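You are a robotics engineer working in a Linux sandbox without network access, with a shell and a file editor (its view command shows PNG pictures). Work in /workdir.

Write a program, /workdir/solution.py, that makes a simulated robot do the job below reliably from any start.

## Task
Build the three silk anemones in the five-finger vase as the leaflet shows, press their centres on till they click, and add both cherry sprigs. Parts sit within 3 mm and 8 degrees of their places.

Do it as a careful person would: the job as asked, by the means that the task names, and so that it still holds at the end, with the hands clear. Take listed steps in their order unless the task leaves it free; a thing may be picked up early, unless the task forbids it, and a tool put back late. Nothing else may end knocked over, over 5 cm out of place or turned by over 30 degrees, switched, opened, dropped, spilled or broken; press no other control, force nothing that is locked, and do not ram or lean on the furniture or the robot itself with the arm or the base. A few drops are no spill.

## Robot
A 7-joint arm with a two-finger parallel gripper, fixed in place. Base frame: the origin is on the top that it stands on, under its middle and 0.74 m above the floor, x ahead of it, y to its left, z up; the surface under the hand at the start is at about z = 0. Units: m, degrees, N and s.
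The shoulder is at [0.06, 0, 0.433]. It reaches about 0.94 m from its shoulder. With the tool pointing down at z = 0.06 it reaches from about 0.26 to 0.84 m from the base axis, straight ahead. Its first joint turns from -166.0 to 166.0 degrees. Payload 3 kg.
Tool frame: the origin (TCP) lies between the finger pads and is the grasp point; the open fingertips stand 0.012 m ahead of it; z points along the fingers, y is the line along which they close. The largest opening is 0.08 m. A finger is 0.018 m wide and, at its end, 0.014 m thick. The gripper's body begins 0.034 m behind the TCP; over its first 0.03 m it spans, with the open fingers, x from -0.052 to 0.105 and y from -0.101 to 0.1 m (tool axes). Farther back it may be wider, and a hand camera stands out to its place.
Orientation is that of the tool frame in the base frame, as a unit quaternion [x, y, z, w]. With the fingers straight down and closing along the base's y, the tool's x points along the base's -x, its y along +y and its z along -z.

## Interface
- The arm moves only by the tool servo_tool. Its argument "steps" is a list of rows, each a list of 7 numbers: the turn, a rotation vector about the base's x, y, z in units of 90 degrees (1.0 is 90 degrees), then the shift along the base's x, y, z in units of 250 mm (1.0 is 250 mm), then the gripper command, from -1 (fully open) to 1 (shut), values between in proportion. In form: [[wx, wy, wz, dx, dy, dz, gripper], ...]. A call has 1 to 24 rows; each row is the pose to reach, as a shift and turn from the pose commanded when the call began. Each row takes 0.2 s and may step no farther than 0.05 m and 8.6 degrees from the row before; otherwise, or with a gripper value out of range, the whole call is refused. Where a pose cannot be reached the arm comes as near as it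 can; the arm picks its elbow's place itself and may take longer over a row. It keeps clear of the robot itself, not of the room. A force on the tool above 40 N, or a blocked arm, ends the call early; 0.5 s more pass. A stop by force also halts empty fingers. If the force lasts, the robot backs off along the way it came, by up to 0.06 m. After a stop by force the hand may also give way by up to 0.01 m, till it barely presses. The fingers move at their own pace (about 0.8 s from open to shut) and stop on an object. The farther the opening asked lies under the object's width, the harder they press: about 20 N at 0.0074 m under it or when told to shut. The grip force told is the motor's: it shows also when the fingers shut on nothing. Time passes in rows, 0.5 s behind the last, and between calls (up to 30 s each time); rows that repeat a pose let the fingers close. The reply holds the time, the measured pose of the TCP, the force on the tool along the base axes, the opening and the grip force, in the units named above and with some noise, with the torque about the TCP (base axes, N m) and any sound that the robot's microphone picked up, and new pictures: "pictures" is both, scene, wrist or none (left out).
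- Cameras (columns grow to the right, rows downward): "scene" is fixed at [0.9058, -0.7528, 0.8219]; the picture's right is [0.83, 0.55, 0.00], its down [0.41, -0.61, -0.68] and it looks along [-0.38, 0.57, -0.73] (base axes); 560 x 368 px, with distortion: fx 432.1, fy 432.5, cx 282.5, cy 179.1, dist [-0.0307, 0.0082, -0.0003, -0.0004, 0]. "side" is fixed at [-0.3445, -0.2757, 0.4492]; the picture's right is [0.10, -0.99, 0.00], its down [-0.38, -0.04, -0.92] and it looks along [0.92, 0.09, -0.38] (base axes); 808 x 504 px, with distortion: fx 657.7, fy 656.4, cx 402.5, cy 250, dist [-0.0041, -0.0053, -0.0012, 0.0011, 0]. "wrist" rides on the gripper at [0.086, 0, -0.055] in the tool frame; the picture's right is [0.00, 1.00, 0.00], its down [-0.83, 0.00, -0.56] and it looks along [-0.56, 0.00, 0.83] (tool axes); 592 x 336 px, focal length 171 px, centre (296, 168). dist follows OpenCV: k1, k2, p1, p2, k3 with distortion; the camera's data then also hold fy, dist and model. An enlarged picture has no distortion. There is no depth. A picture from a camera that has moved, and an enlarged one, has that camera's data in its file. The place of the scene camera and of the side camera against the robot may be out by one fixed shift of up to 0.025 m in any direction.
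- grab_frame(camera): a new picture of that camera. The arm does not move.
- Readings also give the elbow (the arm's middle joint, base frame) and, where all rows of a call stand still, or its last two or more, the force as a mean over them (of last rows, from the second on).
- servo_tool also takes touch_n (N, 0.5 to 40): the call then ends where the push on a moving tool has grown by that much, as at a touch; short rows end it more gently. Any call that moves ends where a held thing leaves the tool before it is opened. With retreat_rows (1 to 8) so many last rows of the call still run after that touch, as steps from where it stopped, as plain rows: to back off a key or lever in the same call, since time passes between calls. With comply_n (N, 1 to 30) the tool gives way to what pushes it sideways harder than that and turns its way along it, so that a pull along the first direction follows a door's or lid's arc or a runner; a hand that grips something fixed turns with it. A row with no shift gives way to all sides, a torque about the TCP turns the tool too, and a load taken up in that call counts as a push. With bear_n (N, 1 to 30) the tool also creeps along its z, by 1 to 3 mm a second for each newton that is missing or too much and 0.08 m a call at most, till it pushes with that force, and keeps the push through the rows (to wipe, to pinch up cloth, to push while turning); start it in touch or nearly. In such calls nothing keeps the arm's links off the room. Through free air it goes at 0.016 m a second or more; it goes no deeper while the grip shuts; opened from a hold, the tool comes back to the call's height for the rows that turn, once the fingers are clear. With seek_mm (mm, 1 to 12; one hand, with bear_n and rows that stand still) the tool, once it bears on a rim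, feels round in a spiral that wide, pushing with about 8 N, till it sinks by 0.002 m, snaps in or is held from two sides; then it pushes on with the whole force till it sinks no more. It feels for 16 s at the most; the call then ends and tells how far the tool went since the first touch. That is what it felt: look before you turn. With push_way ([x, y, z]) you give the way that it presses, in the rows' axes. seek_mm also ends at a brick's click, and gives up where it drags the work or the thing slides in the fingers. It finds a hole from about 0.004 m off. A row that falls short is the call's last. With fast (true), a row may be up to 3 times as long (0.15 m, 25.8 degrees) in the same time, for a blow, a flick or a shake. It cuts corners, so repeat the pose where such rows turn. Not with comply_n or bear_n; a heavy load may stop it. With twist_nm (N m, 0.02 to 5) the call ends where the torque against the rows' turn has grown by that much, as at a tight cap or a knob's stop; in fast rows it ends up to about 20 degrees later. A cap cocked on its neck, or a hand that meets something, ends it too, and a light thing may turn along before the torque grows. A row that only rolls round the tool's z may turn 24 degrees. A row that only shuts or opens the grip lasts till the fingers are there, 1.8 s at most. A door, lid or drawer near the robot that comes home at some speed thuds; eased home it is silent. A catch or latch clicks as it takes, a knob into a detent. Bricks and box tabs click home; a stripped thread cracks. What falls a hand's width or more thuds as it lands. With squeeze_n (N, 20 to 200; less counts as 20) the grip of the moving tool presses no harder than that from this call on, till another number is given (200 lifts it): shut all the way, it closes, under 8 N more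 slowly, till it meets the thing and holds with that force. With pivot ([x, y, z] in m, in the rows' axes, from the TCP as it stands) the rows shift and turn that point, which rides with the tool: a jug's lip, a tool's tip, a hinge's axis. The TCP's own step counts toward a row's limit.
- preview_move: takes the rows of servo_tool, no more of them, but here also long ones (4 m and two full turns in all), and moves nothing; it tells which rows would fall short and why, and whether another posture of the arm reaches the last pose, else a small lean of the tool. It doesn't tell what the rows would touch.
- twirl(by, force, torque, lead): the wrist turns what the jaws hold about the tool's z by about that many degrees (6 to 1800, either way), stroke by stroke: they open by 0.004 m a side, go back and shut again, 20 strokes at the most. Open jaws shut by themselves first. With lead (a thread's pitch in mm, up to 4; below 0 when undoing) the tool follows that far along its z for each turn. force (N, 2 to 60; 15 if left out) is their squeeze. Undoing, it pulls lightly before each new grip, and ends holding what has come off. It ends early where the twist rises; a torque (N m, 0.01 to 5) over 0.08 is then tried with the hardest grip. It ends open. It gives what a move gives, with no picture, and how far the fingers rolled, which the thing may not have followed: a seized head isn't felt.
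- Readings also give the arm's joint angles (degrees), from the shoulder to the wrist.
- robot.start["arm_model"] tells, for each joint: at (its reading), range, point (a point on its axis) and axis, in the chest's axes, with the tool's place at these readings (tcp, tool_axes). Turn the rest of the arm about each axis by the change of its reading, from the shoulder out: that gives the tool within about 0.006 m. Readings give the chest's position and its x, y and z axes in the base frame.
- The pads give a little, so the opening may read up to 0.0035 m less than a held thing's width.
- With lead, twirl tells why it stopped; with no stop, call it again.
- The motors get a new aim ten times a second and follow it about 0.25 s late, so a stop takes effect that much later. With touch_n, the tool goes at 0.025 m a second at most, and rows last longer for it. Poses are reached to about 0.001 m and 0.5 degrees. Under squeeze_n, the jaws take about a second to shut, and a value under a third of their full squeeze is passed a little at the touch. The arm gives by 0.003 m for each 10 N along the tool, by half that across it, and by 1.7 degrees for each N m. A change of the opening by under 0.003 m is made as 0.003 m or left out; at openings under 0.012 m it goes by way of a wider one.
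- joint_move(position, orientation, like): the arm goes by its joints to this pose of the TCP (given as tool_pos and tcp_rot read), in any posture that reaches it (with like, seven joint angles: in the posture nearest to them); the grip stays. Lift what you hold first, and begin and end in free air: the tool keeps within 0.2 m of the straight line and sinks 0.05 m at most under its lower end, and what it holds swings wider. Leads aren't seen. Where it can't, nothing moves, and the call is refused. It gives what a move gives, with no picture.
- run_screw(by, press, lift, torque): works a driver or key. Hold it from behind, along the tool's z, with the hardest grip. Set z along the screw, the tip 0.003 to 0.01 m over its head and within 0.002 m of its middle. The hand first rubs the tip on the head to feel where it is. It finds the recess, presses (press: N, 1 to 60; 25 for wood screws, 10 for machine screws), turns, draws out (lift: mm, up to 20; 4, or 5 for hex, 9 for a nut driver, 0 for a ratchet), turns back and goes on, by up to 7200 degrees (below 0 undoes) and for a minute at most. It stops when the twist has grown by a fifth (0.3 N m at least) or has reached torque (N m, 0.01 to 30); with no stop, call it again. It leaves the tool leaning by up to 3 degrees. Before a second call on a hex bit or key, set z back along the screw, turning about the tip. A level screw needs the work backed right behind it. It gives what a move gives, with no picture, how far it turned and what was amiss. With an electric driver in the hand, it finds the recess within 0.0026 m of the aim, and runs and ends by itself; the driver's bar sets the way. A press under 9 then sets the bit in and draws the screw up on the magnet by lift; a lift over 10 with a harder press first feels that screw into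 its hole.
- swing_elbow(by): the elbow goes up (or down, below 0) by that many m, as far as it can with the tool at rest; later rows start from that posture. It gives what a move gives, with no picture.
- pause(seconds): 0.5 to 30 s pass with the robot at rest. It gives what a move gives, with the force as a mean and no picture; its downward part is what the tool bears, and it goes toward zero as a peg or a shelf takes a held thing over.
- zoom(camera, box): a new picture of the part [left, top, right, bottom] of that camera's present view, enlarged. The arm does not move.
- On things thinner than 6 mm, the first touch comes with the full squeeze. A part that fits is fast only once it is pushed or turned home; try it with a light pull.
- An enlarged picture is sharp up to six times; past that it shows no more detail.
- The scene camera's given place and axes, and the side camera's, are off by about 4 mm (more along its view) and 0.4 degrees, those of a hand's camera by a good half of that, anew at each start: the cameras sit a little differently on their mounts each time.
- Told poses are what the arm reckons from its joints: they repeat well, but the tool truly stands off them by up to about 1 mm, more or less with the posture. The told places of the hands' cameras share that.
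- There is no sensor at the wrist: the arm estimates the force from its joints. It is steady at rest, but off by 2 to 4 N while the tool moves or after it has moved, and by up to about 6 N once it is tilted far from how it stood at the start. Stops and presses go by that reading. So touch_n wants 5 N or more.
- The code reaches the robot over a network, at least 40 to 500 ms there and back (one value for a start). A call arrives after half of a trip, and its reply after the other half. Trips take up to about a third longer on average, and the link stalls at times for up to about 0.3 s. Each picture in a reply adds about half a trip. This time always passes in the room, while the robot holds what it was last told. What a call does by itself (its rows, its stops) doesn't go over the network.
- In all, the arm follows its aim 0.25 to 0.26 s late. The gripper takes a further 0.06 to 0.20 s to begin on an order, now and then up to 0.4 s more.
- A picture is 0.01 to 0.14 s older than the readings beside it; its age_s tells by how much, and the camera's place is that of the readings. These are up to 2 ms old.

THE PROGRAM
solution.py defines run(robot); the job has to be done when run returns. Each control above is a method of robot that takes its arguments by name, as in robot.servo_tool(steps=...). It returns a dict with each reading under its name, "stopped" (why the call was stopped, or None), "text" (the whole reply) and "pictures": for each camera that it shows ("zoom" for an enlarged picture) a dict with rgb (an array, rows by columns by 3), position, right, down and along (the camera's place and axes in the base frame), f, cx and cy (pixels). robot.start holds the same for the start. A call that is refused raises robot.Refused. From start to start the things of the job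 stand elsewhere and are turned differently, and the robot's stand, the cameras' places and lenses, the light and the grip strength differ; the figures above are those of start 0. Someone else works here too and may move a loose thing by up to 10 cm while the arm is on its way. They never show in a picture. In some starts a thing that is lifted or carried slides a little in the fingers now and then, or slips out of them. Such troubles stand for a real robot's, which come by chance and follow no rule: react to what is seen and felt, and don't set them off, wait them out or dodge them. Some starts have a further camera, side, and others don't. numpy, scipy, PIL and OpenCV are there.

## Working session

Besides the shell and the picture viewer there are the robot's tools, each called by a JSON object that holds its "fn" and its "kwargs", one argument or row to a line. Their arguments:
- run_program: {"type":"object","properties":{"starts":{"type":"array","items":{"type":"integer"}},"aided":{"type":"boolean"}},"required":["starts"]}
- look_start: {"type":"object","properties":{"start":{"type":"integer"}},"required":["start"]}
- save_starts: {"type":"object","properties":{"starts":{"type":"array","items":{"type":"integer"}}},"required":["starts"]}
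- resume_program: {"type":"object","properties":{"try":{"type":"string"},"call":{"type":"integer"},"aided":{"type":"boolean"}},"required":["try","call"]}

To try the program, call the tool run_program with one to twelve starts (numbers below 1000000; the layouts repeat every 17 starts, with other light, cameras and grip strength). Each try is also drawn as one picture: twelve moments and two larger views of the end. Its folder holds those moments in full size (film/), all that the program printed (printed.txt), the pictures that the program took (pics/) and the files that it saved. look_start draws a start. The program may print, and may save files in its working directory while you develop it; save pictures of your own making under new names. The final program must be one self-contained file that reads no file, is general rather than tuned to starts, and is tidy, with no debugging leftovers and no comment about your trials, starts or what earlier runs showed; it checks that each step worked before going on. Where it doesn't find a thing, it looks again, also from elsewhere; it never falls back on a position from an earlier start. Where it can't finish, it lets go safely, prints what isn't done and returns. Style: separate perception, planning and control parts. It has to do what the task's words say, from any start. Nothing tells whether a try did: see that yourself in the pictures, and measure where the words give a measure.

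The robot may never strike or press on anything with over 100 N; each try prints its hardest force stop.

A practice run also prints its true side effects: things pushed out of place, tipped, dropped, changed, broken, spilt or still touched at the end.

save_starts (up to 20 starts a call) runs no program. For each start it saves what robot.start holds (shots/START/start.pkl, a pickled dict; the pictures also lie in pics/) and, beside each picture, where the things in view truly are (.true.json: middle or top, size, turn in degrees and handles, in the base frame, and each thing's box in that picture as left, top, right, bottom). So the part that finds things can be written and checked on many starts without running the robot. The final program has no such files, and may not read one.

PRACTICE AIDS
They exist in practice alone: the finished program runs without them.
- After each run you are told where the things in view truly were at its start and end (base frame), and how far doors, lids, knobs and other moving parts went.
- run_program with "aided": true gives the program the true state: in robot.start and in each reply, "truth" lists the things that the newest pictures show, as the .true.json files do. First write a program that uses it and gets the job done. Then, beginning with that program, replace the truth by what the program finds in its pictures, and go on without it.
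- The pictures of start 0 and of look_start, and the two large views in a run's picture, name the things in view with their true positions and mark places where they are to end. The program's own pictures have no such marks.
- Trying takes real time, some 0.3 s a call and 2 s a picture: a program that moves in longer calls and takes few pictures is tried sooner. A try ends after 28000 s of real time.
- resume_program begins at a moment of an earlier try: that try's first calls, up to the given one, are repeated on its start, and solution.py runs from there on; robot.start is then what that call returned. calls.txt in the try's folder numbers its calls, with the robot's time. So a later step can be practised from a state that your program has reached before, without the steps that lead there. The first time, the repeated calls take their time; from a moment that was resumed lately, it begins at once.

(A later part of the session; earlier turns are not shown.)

```bash
cd /workdir && cat dev/src/40_control.py dev/src/42_mover.py
```

```text
# ======================================================================================
# Control: moving
# ======================================================================================

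class Trouble(Exception):
    """A step didn't work out."""


class Missing(Trouble):
    """A part isn't where it was thought to be; it may lie near this place."""

    def __init__(self, part, near):
        super().__init__(f"the {part} isn't where it should be")
        self.part, self.near = part, near


class Lost(Trouble):
    """A part is nowhere that the hand could take it from."""


class VaseMoved(Trouble):
    """The vase doesn't show where it was."""


class Arm:
    """The robot's controls in metres and poses, with the pose it was last told kept track of."""

    FULL_OPENING, SHUT = 0.08, 0.001
    FINEST = 5500.0      # pixels for a metre; finer pictures show more than the known shapes hold

    def __init__(self, robot):
        self.robot = robot
        self.clicked = self.touched = False
        self._read(robot.start)
        self.aim = self.pose
        self.asked = min(self.opening, self.FULL_OPENING)
        self.camera_error, self.cast = np.zeros(6), None
        self.lens = Picture(robot.start["pictures"]["wrist"])
        self.mount = Pose(self.pose.to_tool(self.lens.eye), self.pose.R.T @ self.lens.R)

    def _read(self, reply):
        self.pose = Pose(np.array(reply["tool_pos"], float), Rotation.from_quat(reply["tcp_rot"]).as_matrix())
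        self.q = np.radians(reply["joint angles"])
        self.opening = reply["grip_width"]
        self.force = np.array(reply["contact_force"], float)
        self.slipped = "left the tool" in reply["text"]
        self.clicked |= "snap" in reply["text"]

    def _servo(self, rows, end, **options):
        """Send the rows; True if all of them ran."""
        reply = self.robot.servo_tool(steps=[[float(x) for x in row] for row in rows], **options)
        self._read(reply)
        self.touched = bool(reply["stopped"]) and not self.slipped
        cut_short = bool(reply["stopped"]) or "out of reach" in reply["text"]
        give = 0.003 + 0.0004 * np.linalg.norm(self.force)
        if cut_short or np.linalg.norm(self.pose.p - end.p) > give:
            self.aim = self.pose
            return False
        self.aim = end
        return True

    def _rows(self, target, step):
        shift, spin = target.p - self.aim.p, rotvec_of(target.R @ self.aim.R.T)
        count = max(1, int(np.ceil(max(np.linalg.norm(shift) / step, np.degrees(np.linalg.norm(spin)) / 6))))
        grip = float(np.clip(1 - 2 * self.asked / self.FULL_OPENING, -1, 1))
        shares = np.arange(1, count + 1) / count
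        return [[*(spin * s / (np.pi / 2)), *(shift * s / 0.25), grip] for s in shares], shift, spin

    def line(self, target, step=0.02, rest=1, **options):
        """Straight move; False if a touch, a force or the arm's reach ended it early."""
        while True:
            rows, shift, spin = self._rows(target, step)
            if len(rows) + rest <= 24:
                return self._servo(rows + rows[-1:] * rest, target, **options)
            share = min(20, len(rows) - 1) / len(rows)
            end = Pose(self.aim.p + shift * share, turn(spin * share) @ self.aim.R)
            if not self._servo(rows[:min(20, len(rows) - 1)], end, **options):
                return False

    def settle(self, target, within=0.0003, tries=3):
        """Go to the target and take out what the joints' friction leaves over."""
        if not self.line(target):
            return False
        for _ in range(tries):
            miss = target.p - self.pose.p
            if np.linalg.norm(miss) < within * 1.5:
                break
            if not self.line(self.aim.shifted(miss * 0.8)):
                return False
        return True

    def grip(self, opening, **options):
        self.asked = opening
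        self.line(self.aim, rest=2, **options)

    def ease_open(self, opening):
        """Open in small steps, so that what was held doesn't follow a finger."""
        widths = np.linspace(self.opening, opening, max(2, int((opening - self.opening) / 0.004) + 1))[1:]
        self.asked = opening
        self._servo([[0] * 6 + [1 - 2 * width / self.FULL_OPENING] for width in (*widths, opening)], self.aim)

    def joint_move(self, pose, q):
        """Whether the arm arrived; None if it refused to go."""
        try:
            reply = self.robot.joint_move(position=[float(x) for x in pose.p],
                                          orientation=[float(x) for x in Rotation.from_matrix(pose.R).as_quat()],
                                          like=[float(x) for x in np.degrees(q)])
        except self.robot.Refused:
            return None
        self._read(reply)
        arrived = not reply["stopped"] and np.linalg.norm(self.pose.p - pose.p) < 0.004
        self.aim = pose if arrived else self.pose
        return arrived

    def _pixels(self, points):
        self.lens.told = Pose(self.pose.to_base(self.mount.p), self.pose.R @ self.mount.R)
        return np.clip(self.lens.correct(self.camera_error).project(points), 0, self.lens.size)

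    def _zoom(self, middle, factor):
        half = self.lens.size / factor / 2
        middle = np.clip(middle, half, self.lens.size - half)
        reply = self.robot.zoom(camera="wrist", box=[float(x) for x in (*(middle - half), *(middle + half))])
        return Picture(reply["pictures"]["zoom"], self.camera_error, self.pose, self.opening, self.cast)

    def look(self, points):
        """A picture of the hand's camera, enlarged so far as these points stay in it."""
        uv = self._pixels(points)
        factor = (self.lens.size / np.maximum(np.ptp(uv, axis=0), 1)).min()
        factor = min(factor, self.FINEST / self.lens.scale(np.mean(points, 0)))
        return self._zoom((uv.min(0) + uv.max(0)) / 2, np.clip(factor, 1.05, 6.0))

    def look_ahead(self, target):
        """All that the hand's camera sees short of the fingers, round the target."""
        return self._zoom([self._pixels(target)[0], 0.0], 1.56)

    def look_from_afar(self):
        """Pictures of the cameras that are fixed in the room."""
        names = [name for name in self.robot.start["pictures"] if name != "wrist"]
        return [Picture(self.robot.grab_frame(camera=name)["pictures"][name]) for name in names]


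class Mover:
    """Takes the hand, with what it holds, through the known scene."""

    def __init__(self, robot, scene):
        self.arm, self.kin, self.scene = Arm(robot), Kinematics(robot.start), scene
        self.planner = Planner(self.kin, self.arm.mount)
        self.part = self.held = None     # what the fingers hold, and its spot in tool axes
        self.trail = []                  # the postures that the arm has passed through

    @property
    def load(self):
        return None if self.part is None else Load(self.part.kind, self.held)

    def space(self, without=()):
        return Space(self.kin, self.scene.spheres(without), self.scene.walls(), self.scene.table)

    def unknown_space(self):
        """Before the room is known: high over the table, and inside each long edge that may have a wall."""
        table = self.scene.table
        walls = [(table.share(0, side) - side * table.across * 0.02, -side * table.across) for side in (1, -1)]
        walls = [wall for wall in walls
                 if Space(self.kin, [], [wall]).gap(self.arm.q[None], Arm.FULL_OPENING)[0] > -0.06]
        lid = sheet(table.share(-1, -1) + UP * 0.2, *(2 * Table.HALF[:, None] * [table.along, table.across]), 0.08)
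        lid = lid[np.linalg.norm((lid - self.kin.shoulder)[:, :2], axis=1) > 0.2]
        return Space(self.kin, balls(lid, 0.06), walls)

    def check_hold(self):
        if self.part is not None and (self.arm.slipped or self.arm.opening < self.part.kind.widths[0]):
            self.arm.grip(0.0)
            if self.arm.opening < Arm.SHUT:
                part, near = self.part, self.held.in_base(self.arm.pose).foot
                self.part = self.held = None
                raise Missing(part, near)

    def let_go(self):
        width = open_width(self.part.kind)
        self.part = self.held = None
        self.arm.ease_open(width)

    def catches(self, part, held):
        """Shut the fingers to feel whether the part that they let go has stayed between them."""
        self.arm.grip(0.0)
        if self.arm.opening > Arm.SHUT:
            self.part, self.held = part, held
        return self.part is not None

    def rise(self, height):
        self.arm.line(self.arm.aim.shifted(UP * max(height - self.arm.aim.p[2], 0.0)), rest=0)

    def reach(self, plan, space=None):
        """Go to the plan's pose in free air; whether there was a way."""
        way = plan and find_way(space or self.space(), self.arm.opening, self.load, self.arm.q, plan.q, self.trail)
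        return bool(way) and all(self._hop(q) for q in way)

    def travel(self, plan):
        if not self.reach(plan):
            raise Trouble("no free way for the arm")

    def _hop(self, q, splits=3):
        """One straight move of the joints; in halves where the arm won't take it whole."""
        arm, pose = self.arm, self.kin.forward(q)
        arrived = arm.joint_move(pose, q)
        if arrived is None and splits:
            return self._hop((arm.q + q) / 2, splits - 1) and self._hop(q, splits - 1)
        if arrived is None:
            arrived = arm.line(pose)
        self.trail.append(arm.q)
        self.check_hold()
        return arrived
```

```bash
cd /workdir && sed -i 's/+ BK)/+ 0.25)/' dev/src/26_parts.py && cat dev/src/46_lookout.py dev/src/50_task.py
```

```text
# ======================================================================================
# Control: looking
# ======================================================================================

class Lookout:
    """Takes the hand's camera to where things can be seen, and keeps the scene up to date."""

    def __init__(self, mover):
        self.mover, self.arm, self.planner, self.scene = mover, mover.arm, mover.planner, mover.scene
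        self.overviews = 0

    def look_at(self, part, margin):
        kind, spot = part.kind, part.spot
        return self.arm.look(np.vstack([circle(spot.at(height), spot.axis, kind.radius + margin, 8)
                                        for height in (part.sunk - margin / 2, kind.height + margin / 2)]))

    def from_sides(self, target, distance, shot, count=2, slants=(25, 15, 35), yaws=YAWS[::2], costs=0.0):
        """Pictures of the target, each from another side."""
        space, pictures, costs = self.mover.space(), [], np.zeros(len(yaws)) + costs
        for _ in range(count + 1):
            plans = (self.planner.view(space, target, distance + farther, yaws, steep, self.arm.q, self.arm.opening,
                                       self.mover.load, costs)
                     for farther, steep in ((0, slants), (0.06, (*slants, 45)), (0.13, (*slants, 45))))
            plan = len(pictures) < count and next(filter(None, plans), None)
            if not plan:
                break
            if self.mover.reach(plan, space):
                pictures.append(shot())
            costs += 20 * np.maximum(heading(yaws) @ unit(plan.ready.R[:, 0] * [-1, -1, 0]) - 0.3, 0)
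        return pictures

    # ---- the table as a whole ----

    def overview(self):
        """Pictures of the whole table from high above, from other places than the last time."""
        table, arm, pictures = self.scene.table, self.arm, []
        if self.scene.known:
            space = self.mover.space()
        else:
            self.mover.rise(0.33)
            space = self.mover.unknown_space()
        outward = np.sign(table.along @ (table.middle - self.mover.kin.shoulder))
        under = ((0.5, 0.3), (0.7, 0.5), (0.35, 0.1))[self.overviews % 3]
        self.overviews += 1
        for place in np.array([(0, 1), (1, 1), (1, -1), (0, -1), (-1, -1), (-1, 1)]) * outward:
            target = table.share(*(place * [0.6, 0.5]))
            plan = self.planner.overhead(space, table.share(*(place * under)), target, table.along * outward,
                                         arm.q, arm.opening, self.mover.load)
            if self.mover.reach(plan, space):
                pictures.append(arm.look_ahead(target))
        if not pictures:
            raise Trouble("the arm can't get above the table")
        return pictures

    def survey(self, first_pictures):
        """Find the table and all that stands on it."""
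        scene, arm = self.scene, self.arm
        scene.table = find_table(first_pictures) or find_table(arm.look_from_afar())
        if scene.table is None:
            raise Trouble("the table isn't to be seen")
        for _ in range(4):
            pictures = self.overview()
            arm.cast = np.median([picture.own_cast() for picture in pictures], 0)
            scene.table = find_table(pictures) or scene.table
            self.note_fixtures(pictures)
            if scene.known and self.locate_vase(calibrate=True):
                break
        else:
            raise Trouble("the vase, the rack and the leaflet aren't all to be seen")
        self.note_fixtures([picture.correct(arm.camera_error) for picture in pictures], keep_vase=True)
        scene.loose += find_loose(pictures, scene.table, scene.screens())
        self.look_at_rack()

    def note_fixtures(self, pictures, keep_vase=False):
        scene = self.scene
        scene.leaflet = find_leaflet(pictures, scene.table) or scene.leaflet
        vase = None if keep_vase else find_vase(pictures, scene.table)
        if vase is not None:
            scene.move_vase(vase)
        rack = find_rack(pictures, scene.table, scene.vase)
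        if rack is not None and (scene.rack is None or rack.apart(scene.rack) > 0.012):
            scene.loose = [part for part in scene.loose if not part.sunk] + [
                Part(LONG_STEM, "", rack.hole(index), Rack.DEPTH) for index in range(len(Rack.HOLES))]
        scene.rack = rack or scene.rack

    def look_again(self, doubt_vase=False):
        """A new overview; whatever has moved is noted anew or forgotten. Returns its pictures."""
        scene = self.scene
        pictures = self.overview()
        vase = find_vase(pictures, scene.table)
        moved = vase is not None and vase.apart(scene.vase) > 0.012
        self.note_fixtures(pictures, keep_vase=not moved)
        scene.loose = [part for part in scene.loose if not shows_gone(part, pictures)]
        if moved or doubt_vase:
            self.locate_vase()
        return pictures

    def locate_vase(self, calibrate=False):
        """Measure the vase from several sides, and with it how the hand's camera sits; whether all views agree."""
        scene, arm, vase = self.scene, self.arm, self.scene.vase
        turns = np.radians(np.arange(0, 360, 15))
        pictures = self.from_sides(vase.mouth(2).foot, 0.15 if calibrate else 0.27,
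                                   lambda: arm.look(vase.spheres()[-70:, :3]), 4 if calibrate else 2, (35, 25, 15),
                                   vase.yaw + np.pi / 4 + turns, 0.5 * np.abs(np.sin(2 * turns)))
        if not pictures:
            return False
        vase, fit = fit_vase(vase, pictures, 0.012, np.array([0.003] * 3 + [0.12] * 3) * calibrate,
                             [tube for tube, stack in enumerate(scene.stacks) if stack],
                             scene.screens([vase] + [part for part in scene.loose if not part.colour]))
        if min(fit.supports) < 0.35 or any(bare_views(pictures, vase.mouth(tube).foot) for tube in (0, 4)):
            return False
        arm.camera_error = fit.camera_error
        scene.move_vase(vase)
        return True

    def look_at_rack(self):
        """Note anew what stands in the rack."""
        scene, rack = self.scene, self.scene.rack
        corners = rack.place([(along, 0, height) for along in (-0.11, 0.11) for height in (0.0, 0.17)])
        turns = np.radians([side + turn_ for side in (90, 270) for turn_ in (0, -20, 20, -40, 40)])
        pictures = self.from_sides(corners.mean(0), 0.27, lambda: self.arm.look(corners), 1, (40, 30),
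                                   rack.yaw + turns, np.abs(np.cos(turns)))
        if pictures:
            scene.loose = [part for part in scene.loose if not part.sunk] + find_racked(pictures, rack)

    # ---- a part that has gone astray ----

    def find(self, kind, colour, near=None):
        """Look for one more such part: in the rack, round a place, then all over the table."""
        scene, arm, tried = self.scene, self.arm, []
        count = len(scene.stock(kind, colour))
        looks = [self.look_again, self.look_again]
        if near is not None:
            near = near * [1, 1, 0]
            looks.insert(0, lambda: self.from_sides(near, 0.33, lambda: arm.look_ahead(near), slants=(10, 20, 30)))
        for look in looks:
            if kind in RODS:
                self.look_at_rack()
            if len(scene.stock(kind, colour)) > count:
                return True
            places = stray_places(kind, colour, look(), scene.table, scene.screens())
            for place in [place for place in places
                          if all(np.linalg.norm(place - other) > 0.008 for other in tried)][:3]:
                tried.append(place)
                if self.examine(kind, colour, place):
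                    return True
        return False

    def examine(self, kind, colour, place):
        """Look closely at a place; whether a part lies there that wasn't known."""
        scene, target = self.scene, place + UP * 0.008
        distance, size = (0.24, 0.1) if kind in RODS else (0.19, kind.radius + 0.025)
        pictures = self.from_sides(target, distance, lambda: self.arm.look(circle(target, UP, size, 8)))
        if pictures and kind not in RODS:
            place = next((other for other in stray_places(kind, colour, pictures, scene.table, scene.screens())
                          if np.linalg.norm(other - place) < 0.03), place)
        part = pictures and fit_fallen(kind, colour, resting_spots(kind, place, pictures), pictures, scene.screens())
        if not part or any(np.linalg.norm(part.middle - other.middle) < 0.008 for other in scene.stock(kind, colour)):
            return False
        scene.loose.append(part)
        return True

    # ---- close looks from where the hand is ----

    def measure(self, part, radius):
        """Look at a part that rests on the table or in the rack."""
        picture, upright = self.look_at(part, radius), part.spot.axis[2] > 0.9
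        spot, fit = fit_resting(part, picture, radius, self.scene.screens([part]))
        hardly_shows = radius < 0.005 and (fit.support > 0.25 or fit.visible <= 0.1)
        if fit.support >= (SURE if upright else 0.3) and fit.visible > 0.1:
            part.spot = spot
        elif not (blossoms_show(picture, part.spot) if part.kind is SPRIG else hardly_shows):
            raise Missing(part, part.middle)

    def measure_held(self):
        """Look at the held part: how far it has moved in the fingers, None if it can't be made out."""
        mover, part, before = self.mover, self.mover.part, self.mover.held
        part.spot, part.sunk = before.in_base(self.arm.pose), 0.0
        spot, fit = fit_held(part, self.look_at(part, 0.008), self.scene.screens([self.scene.vase]))
        if fit.support < (0.3 if part.kind in RODS else SURE):
            return None
        part.spot, mover.held = spot, spot.in_tool(self.arm.pose)
        return np.linalg.norm(mover.held.foot - before.foot) + 0.03 * np.linalg.norm(mover.held.axis - before.axis)

    def measure_entry(self, tube):
        """Look at the mouth or the pin that the held part goes to; None if it doesn't show there."""
        scene, stack, entry = self.scene, self.scene.stacks[tube], self.scene.entry(tube)
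        blockers = np.vstack([scene.screens(stack + [scene.vase]), self.mover.part.spheres()])
        if not stack:
            spot, fit = fit_mouth(entry, [self.arm.look(circle(entry.foot, entry.axis, 0.025, 8))], 0.005, blockers)
            return spot if fit.support > 0.3 else None
        picture = self.arm.look(np.vstack([circle(entry.at(z), entry.axis, 0.018, 8) for z in (0.004, -0.035)]))
        fit = fit_pin(stack, [picture], 0.005, blockers)
        if fit.support <= 0.3:
            return None
        scene.move_stack(tube, fit.move)
        return scene.entry(tube)

    def still_holds(self, tube, depth):
        """Whether the held part, this deep under its entry, is still where it was in the fingers."""
        scene, part = self.scene, self.mover.part
        shown = replace(part, spot=self.mover.held.in_base(self.arm.pose), sunk=max(depth, 0.0) * (part.kind in RODS))
        picture = self.look_at(shown, 0.025 if part.kind in RODS else 0.008)
        return still_held(shown, picture, scene.screens(scene.stacks[tube] + [scene.vase]))

    def sees_home(self, tube, part, from_sides=False):
        """Whether the part shows at its seat, from where the hand is or from two other sides."""
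        scene, stack = self.scene, self.scene.stacks[tube]
        if from_sides:
            pictures = self.from_sides(part.spot.at(part.kind.height), 0.14, lambda: self.look_at(part, 0.01))
        else:
            pictures = [self.look_at(part, 0.01)]
        return bool(pictures) and sits_home(part, stack, pictures, scene.screens(stack + [scene.vase]))


# ======================================================================================
# The job
# ======================================================================================

@dataclass(frozen=True)
class Step:
    tube: int
    kind: Kind
    colour: str

    def __str__(self):
        return f"{Part(self.kind, self.colour, None)} for tube {self.tube + 1}"


FLOWERS = {0: "red", 4: "blue", 2: "white"}    # tube and colour; the tall middle one is dressed last
STEPS = ([Step(2, LONG_STEM, "green"), Step(0, SHORT_STEM, "green"), Step(4, SHORT_STEM, "green")]
         + [Step(tube, kind, colour or petals)
            for kind, colour in ((CALYX, "green"), (LARGE_RING, None), (SMALL_RING, None), (CENTRE, "dark"))
            for tube, petals in FLOWERS.items()]
         + [Step(1, SPRIG, "pink"), Step(3, SPRIG, "pink")])


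class Job:
    ATTEMPTS = 12

    def __init__(self, robot):
        self.first_pictures = [Picture(data) for data in robot.start["pictures"].values()]
        self.scene = Scene()
        self.mover = Mover(robot, self.scene)
        self.arm, self.planner, self.lookout = self.mover.arm, self.mover.planner, Lookout(self.mover)
        self.todo = list(STEPS)
        self.failed_grasps, self.failed_placings = [], []    # the tool's rotations that didn't work in this step

    # ---- picking up ----

    def restock(self, kind, colour, near=None):
        """Find the parts of this sort that are still needed but not known."""
        needed = sum(step.kind is kind and step.colour == colour and not self.placed(step) for step in self.todo)
        for _ in range(needed):
            if len(self.scene.stock(kind, colour)) >= needed or not self.lookout.find(kind, colour, near):
                break

    def plan_grasp(self, part, grasp):
        return self.planner.grasp(self.mover.space([part]), part, grasp, self.arm.q, self.failed_grasps)

    def choose(self, step, parts):
        """The part and the plan for taking it that serve best for both taking and placing."""
        best, placings = (np.inf, None, None), {}
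        for part, grasp in sorted(((part, grasp) for part in parts for grasp in grasps_of(part)),
                                  key=lambda option: abs(pitch_of(option[1].held))):
            pitch = round(pitch_of(grasp.held))
            cost = abs(pitch) * 0.05
            if cost >= best[0] or not step.kind.pitches[0] <= pitch <= step.kind.pitches[1]:
                continue
            if pitch not in placings:
                placings[pitch] = self.plan_placing(step.tube, step.kind, grasp.held)
            cost += placings[pitch].cost if placings[pitch] else np.inf
            plan = cost < best[0] and self.plan_grasp(part, grasp)
            if plan and cost + plan.cost < best[0]:
                best = (cost + plan.cost, part, plan)
        return best[1:]

    def pick(self, part, plan):
        arm, mover, kind, held = self.arm, self.mover, part.kind, part.spot.in_tool(plan.work)
        self.failed_grasps.append(plan.work.R)
        arm.grip(open_width(kind))
        mover.travel(plan)
        self.lookout.measure(part, 0.012)
        back = plan.ready.p - plan.work.p
        grasp = pose_holding(held, part.spot, plan.work.R)
        arm.line(grasp.shifted(back * 0.6), rest=0)
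        try:
            if not arm.line(grasp, touch_n=8):
                raise Missing(part, part.middle) if arm.touched else Trouble(f"the arm doesn't reach the {part}")
            self.lookout.measure(part, 0.004)
            arm.settle(pose_holding(held, part.spot, plan.work.R))
            arm.grip(0.0)
            if not kind.widths[0] < arm.opening < kind.widths[1]:
                arm.grip(open_width(kind))
                raise Missing(part, part.middle)
            mover.part, mover.held = part, part.spot.in_tool(arm.pose)
            self.scene.loose.remove(part)
            self.failed_grasps.pop()
        finally:
            arm.line(arm.aim.shifted(back), step=0.01)
        mover.check_hold()

    def set_down(self):
        """Leave the held part on a free place of the table; returns that place."""
        arm, mover, part, held = self.arm, self.mover, self.mover.part, self.mover.held
        plan = self.planner.setting_down(mover.space(), self.scene.table, part.kind, held, arm.q)
        mover.travel(plan)
        self.failed_grasps.append(plan.work.R)
        for _ in range(5):
            arm.line(plan.work, touch_n=6)
            place = held.in_base(arm.pose).at(part.kind.height / 2)
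            mover.let_go()
            if part.kind in RINGS:    # the table pushes off a rim that clings to a pad
                arm.line(plan.work.shifted(UP * (lowest_height(UP @ plan.work.R) - plan.work.p[2])), step=0.003)
                arm.grip(Arm.FULL_OPENING)
            arm.line(plan.ready)
            if not mover.catches(part, held):
                return place
        raise Trouble(f"the {part} doesn't leave the fingers")

    def shift(self, parts):
        """Move one of the parts to where, or turn it so that, it can be taken better."""
        for part, grasp in ((part, grasp) for ways in (grasps_of, edge_grasps_of)
                            for part in parts for grasp in ways(part)):
            plan = self.plan_grasp(part, grasp)
            if plan:
                self.pick(part, plan)
                return self.restock(part.kind, part.colour, self.set_down())
        raise Lost("it is out of the hand's reach")

    def shut_in(self, part):
        """Whether the growing flowers would keep the hand from this part."""
        later = replace(self.scene, loose=[], stacks=[[] for _ in self.scene.stacks])
        for step in STEPS[:max(i for i, step in enumerate(STEPS) if step.kind is part.kind)]:
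            later.stacks[step.tube].append(Part(step.kind, step.colour, later.seat(step.tube, step.kind)))
        space = Space(self.mover.kin, later.spheres(), later.walls())
        return not any(self.planner.grasp(space, part, grasp, self.arm.q) for grasp in grasps_of(part))

    def clear_tight_places(self):
        """Move away the parts that would get shut in; one that turns up elsewhere is judged anew."""
        judged = set()
        for _ in range(4):
            for part in [part for part in self.scene.loose if not part.sunk and part not in judged]:
                judged.add(part)
                try:
                    if part in self.scene.loose and self.shut_in(part):
                        self.shift([part])
                except Trouble as trouble:
                    self.mend(trouble)

    def take(self, step):
        """Get a part into the hand so that it can be put in place, or at least nearer to that."""
        if not self.scene.stock(step.kind, step.colour):
            self.restock(step.kind, step.colour)
        parts = self.scene.stock(step.kind, step.colour)
        if not parts:
            raise Lost("it isn't to be seen")
        part, plan = self.choose(step, parts)
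        if plan:
            self.pick(part, plan)
        else:
            self.shift(parts)

    # ---- putting in place ----

    def placed(self, step):
        return any(part.kind is step.kind for part in self.scene.stacks[step.tube])

    def plan_placing(self, tube, kind, held, squeeze=0.0):
        scene, entry = self.scene, self.scene.entry(tube)
        home = (entry.foot - scene.seat(tube, kind).foot) @ entry.axis
        return self.planner.placing(self.mover.space(scene.stacks[tube][:1]), kind, held, entry,
                                    (least_depth(kind), home), self.arm.q, self.failed_placings, squeeze)

    def bring(self, tube):
        """Carry the held part over its place; the depth that it may go to, None if it can't be made out."""
        mover = self.mover
        for _ in range(4):
            if self.arm.opening < mover.part.kind.widths[0]:
                raise Trouble(f"the {mover.part} hangs askew in the fingers")
            plan, entry = self.plan_placing(tube, mover.part.kind, mover.held, 0.002), self.scene.entry(tube)
            if plan is None:
                raise Trouble(f"no way to put the {mover.part} in place")
            depth = (entry.foot - plan.work.to_base(mover.held.foot)) @ entry.axis
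            mover.travel(plan)
            moved = self.lookout.measure_held()
            if moved is None or moved < 0.004:
                return None if moved is None else depth
        return None

    def insert(self, tube, entry, depth, wary):
        """Lower the held part into the tube or onto the pin; whether it went far enough.

        When wary, the hand looks at the part on the way and backs out if it has moved in the fingers.
        """
        arm, mover, kind = self.arm, self.mover, self.mover.part.kind
        least = least_depth(kind)
        enough = max(least, depth - 0.009) if kind in RODS else least    # a rod that jams isn't in line with its tube

        def reached():
            mover.check_hold()
            return (entry.foot - arm.pose.to_base(mover.held.foot)) @ entry.axis

        def sound():
            return not wary or self.lookout.still_holds(tube, reached())
        level = pose_holding(mover.held, entry, arm.pose.R)
        above = level.shifted(entry.axis * ((arm.pose.p - level.p) @ entry.axis))
        near = level.shifted(entry.axis * 0.003)
        arm.line(above, rest=0)
        if not arm.line(near, step=0.005, touch_n=8):
            if reached() < -0.004 and arm.touched:
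                mover.held = Spot(mover.held.at(reached()), mover.held.axis)
        elif arm.settle(near) and sound():
            bottom = arm.aim.shifted(-entry.axis * (0.003 + depth))
            for _ in range(2):
                arm.line(bottom, step=0.004, touch_n=8)
                if not least < reached() < depth - 0.003:
                    break
            _log("DEPTH", mover.part, tube, round(reached() * 1000, 1), round(depth * 1000, 1))
            if reached() > enough - 0.0005 and sound():
                return True
        arm.line(above)
        mover.check_hold()
        return False

    def seated(self, step):
        """The step's part as it would sit home."""
        sunk = Vase.DEPTH - Vase.FUNNEL_DEPTH if step.kind in RODS else 0.0
        return Part(step.kind, step.colour, self.scene.seat(step.tube, step.kind), sunk)

    def release(self, step):
        """Let the part drop home and draw back; False if it has stayed in the fingers."""
        arm, mover, part, held = self.arm, self.mover, self.seated(step), self.mover.held
        mover.let_go()
        arm.line(arm.aim.shifted(part.spot.axis * HOVER), step=0.015)
        if self.lookout.sees_home(step.tube, part):
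            self.scene.stacks[step.tube].append(part)
            return True
        if not mover.catches(part, held):
            raise Missing(part, part.spot.foot)
        return False

    def place(self, step):
        doubts = 0
        for attempt in range(6):
            depth = self.bring(step.tube)
            entry = None if depth is None else self.lookout.measure_entry(step.tube)
            if entry and self.insert(step.tube, entry, depth, attempt < 4):
                if self.release(step):
                    return
                if step.kind in RINGS:
                    break
            self.failed_placings.append(self.arm.pose.R)
            doubts += depth is not None and (entry is None or step.kind in RODS)
            if doubts == 2:
                raise VaseMoved("the vase isn't where it was")
        raise Trouble(f"the {self.mover.part} doesn't go on")

    def press(self, tube):
        """Press the centre on till it clicks."""
        arm, stack = self.arm, self.scene.stacks[tube]
        centre, axis = stack[-1], stack[-1].spot.axis
        arm.grip(0.0)
        plan = self.planner.pressing(self.mover.space([stack[0], centre]),
                                     Spot(centre.spot.at(CENTRE.height), axis), arm.q)
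        self.mover.travel(plan)
        arm.line(plan.work.shifted(axis * 0.008))
        for force in (12, 16, 20, 25):
            arm.line(plan.work.shifted(-axis * 0.012), step=0.003, touch_n=force)
            _log("PRESS", force, ((arm.pose.p - plan.work.p) @ axis * 1000).round(2))
            if arm.clicked:
                break
        arm.line(plan.ready)
        if not arm.clicked:
            raise Missing(stack.pop(), centre.spot.foot)

    # ---- the order of the work ----

    def mend(self, trouble, step=None):
        """Bring the scene and the hand into a state from which the work can go on."""
        scene, part = self.scene, self.mover.part
        if isinstance(trouble, VaseMoved):
            self.lookout.look_again(doubt_vase=True)
        elif part is not None:
            self.restock(part.kind, part.colour, self.set_down())
        elif isinstance(trouble, Missing):
            if trouble.part in scene.loose:
                scene.loose.remove(trouble.part)
            elif step and np.linalg.norm((trouble.near - scene.entry(step.tube).foot)[:2]) < 0.06:
                part = self.seated(step)
                scene.stacks[step.tube].append(part)
                if not self.lookout.sees_home(step.tube, part, from_sides=True):
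                    scene.stacks[step.tube].pop()
            self.restock(trouble.part.kind, trouble.part.colour, trouble.near)

    def do_step(self, step):
        """Returns None when the step is done, else what kept it from being done."""
        trouble, self.failed_grasps, self.failed_placings, self.arm.clicked = None, [], [], False
        for _ in range(self.ATTEMPTS):
            try:
                if trouble:
                    self.mend(trouble, step)
                    trouble = None
                if not self.placed(step) and self.mover.part is None:
                    self.take(step)
                if self.mover.part is not None:
                    self.place(step)
                if self.placed(step):
                    if step.kind is CENTRE and not self.arm.clicked:
                        self.press(step.tube)
                    return None
            except Lost as lost:
                return lost
            except Trouble as new:
                trouble = new
        return trouble or Trouble("it can't be taken so that it would go on")

    def empty_hand(self):
        """Put down whatever the hand still holds: on a free place, else gently on what lies under it."""
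        arm = self.arm
        try:
            if self.mover.part is not None:
                self.set_down()
        except Trouble:
            if self.mover.part is not None:
                start = arm.aim
                arm.line(start.shifted(UP * (0.02 - start.p[2])), touch_n=6)
                self.mover.let_go()
                arm.line(start)

    def prepare(self):
        self.lookout.survey(self.first_pictures)
        try:
            for step in STEPS:
                self.restock(step.kind, step.colour)
            self.clear_tight_places()
        except Trouble:
            self.empty_hand()

    def run(self):
        try:
            self.prepare()
        except Trouble as trouble:
            return print(f"Nothing is done: {trouble}.")
        spoilt = set()
        for step in STEPS:
            trouble = "the part under it is lacking" if step.tube in spoilt else self.do_step(step)
            self.todo.remove(step)
            if trouble:
                spoilt.add(step.tube)
                self.empty_hand()
                print(f"Not done: the {step}: {trouble}.")
        self.mover.rise(0.3)
        if not spoilt:
            print("Done: three anemones and two sprigs stand in the vase.")


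def run(robot):
    Job(robot).run()
```

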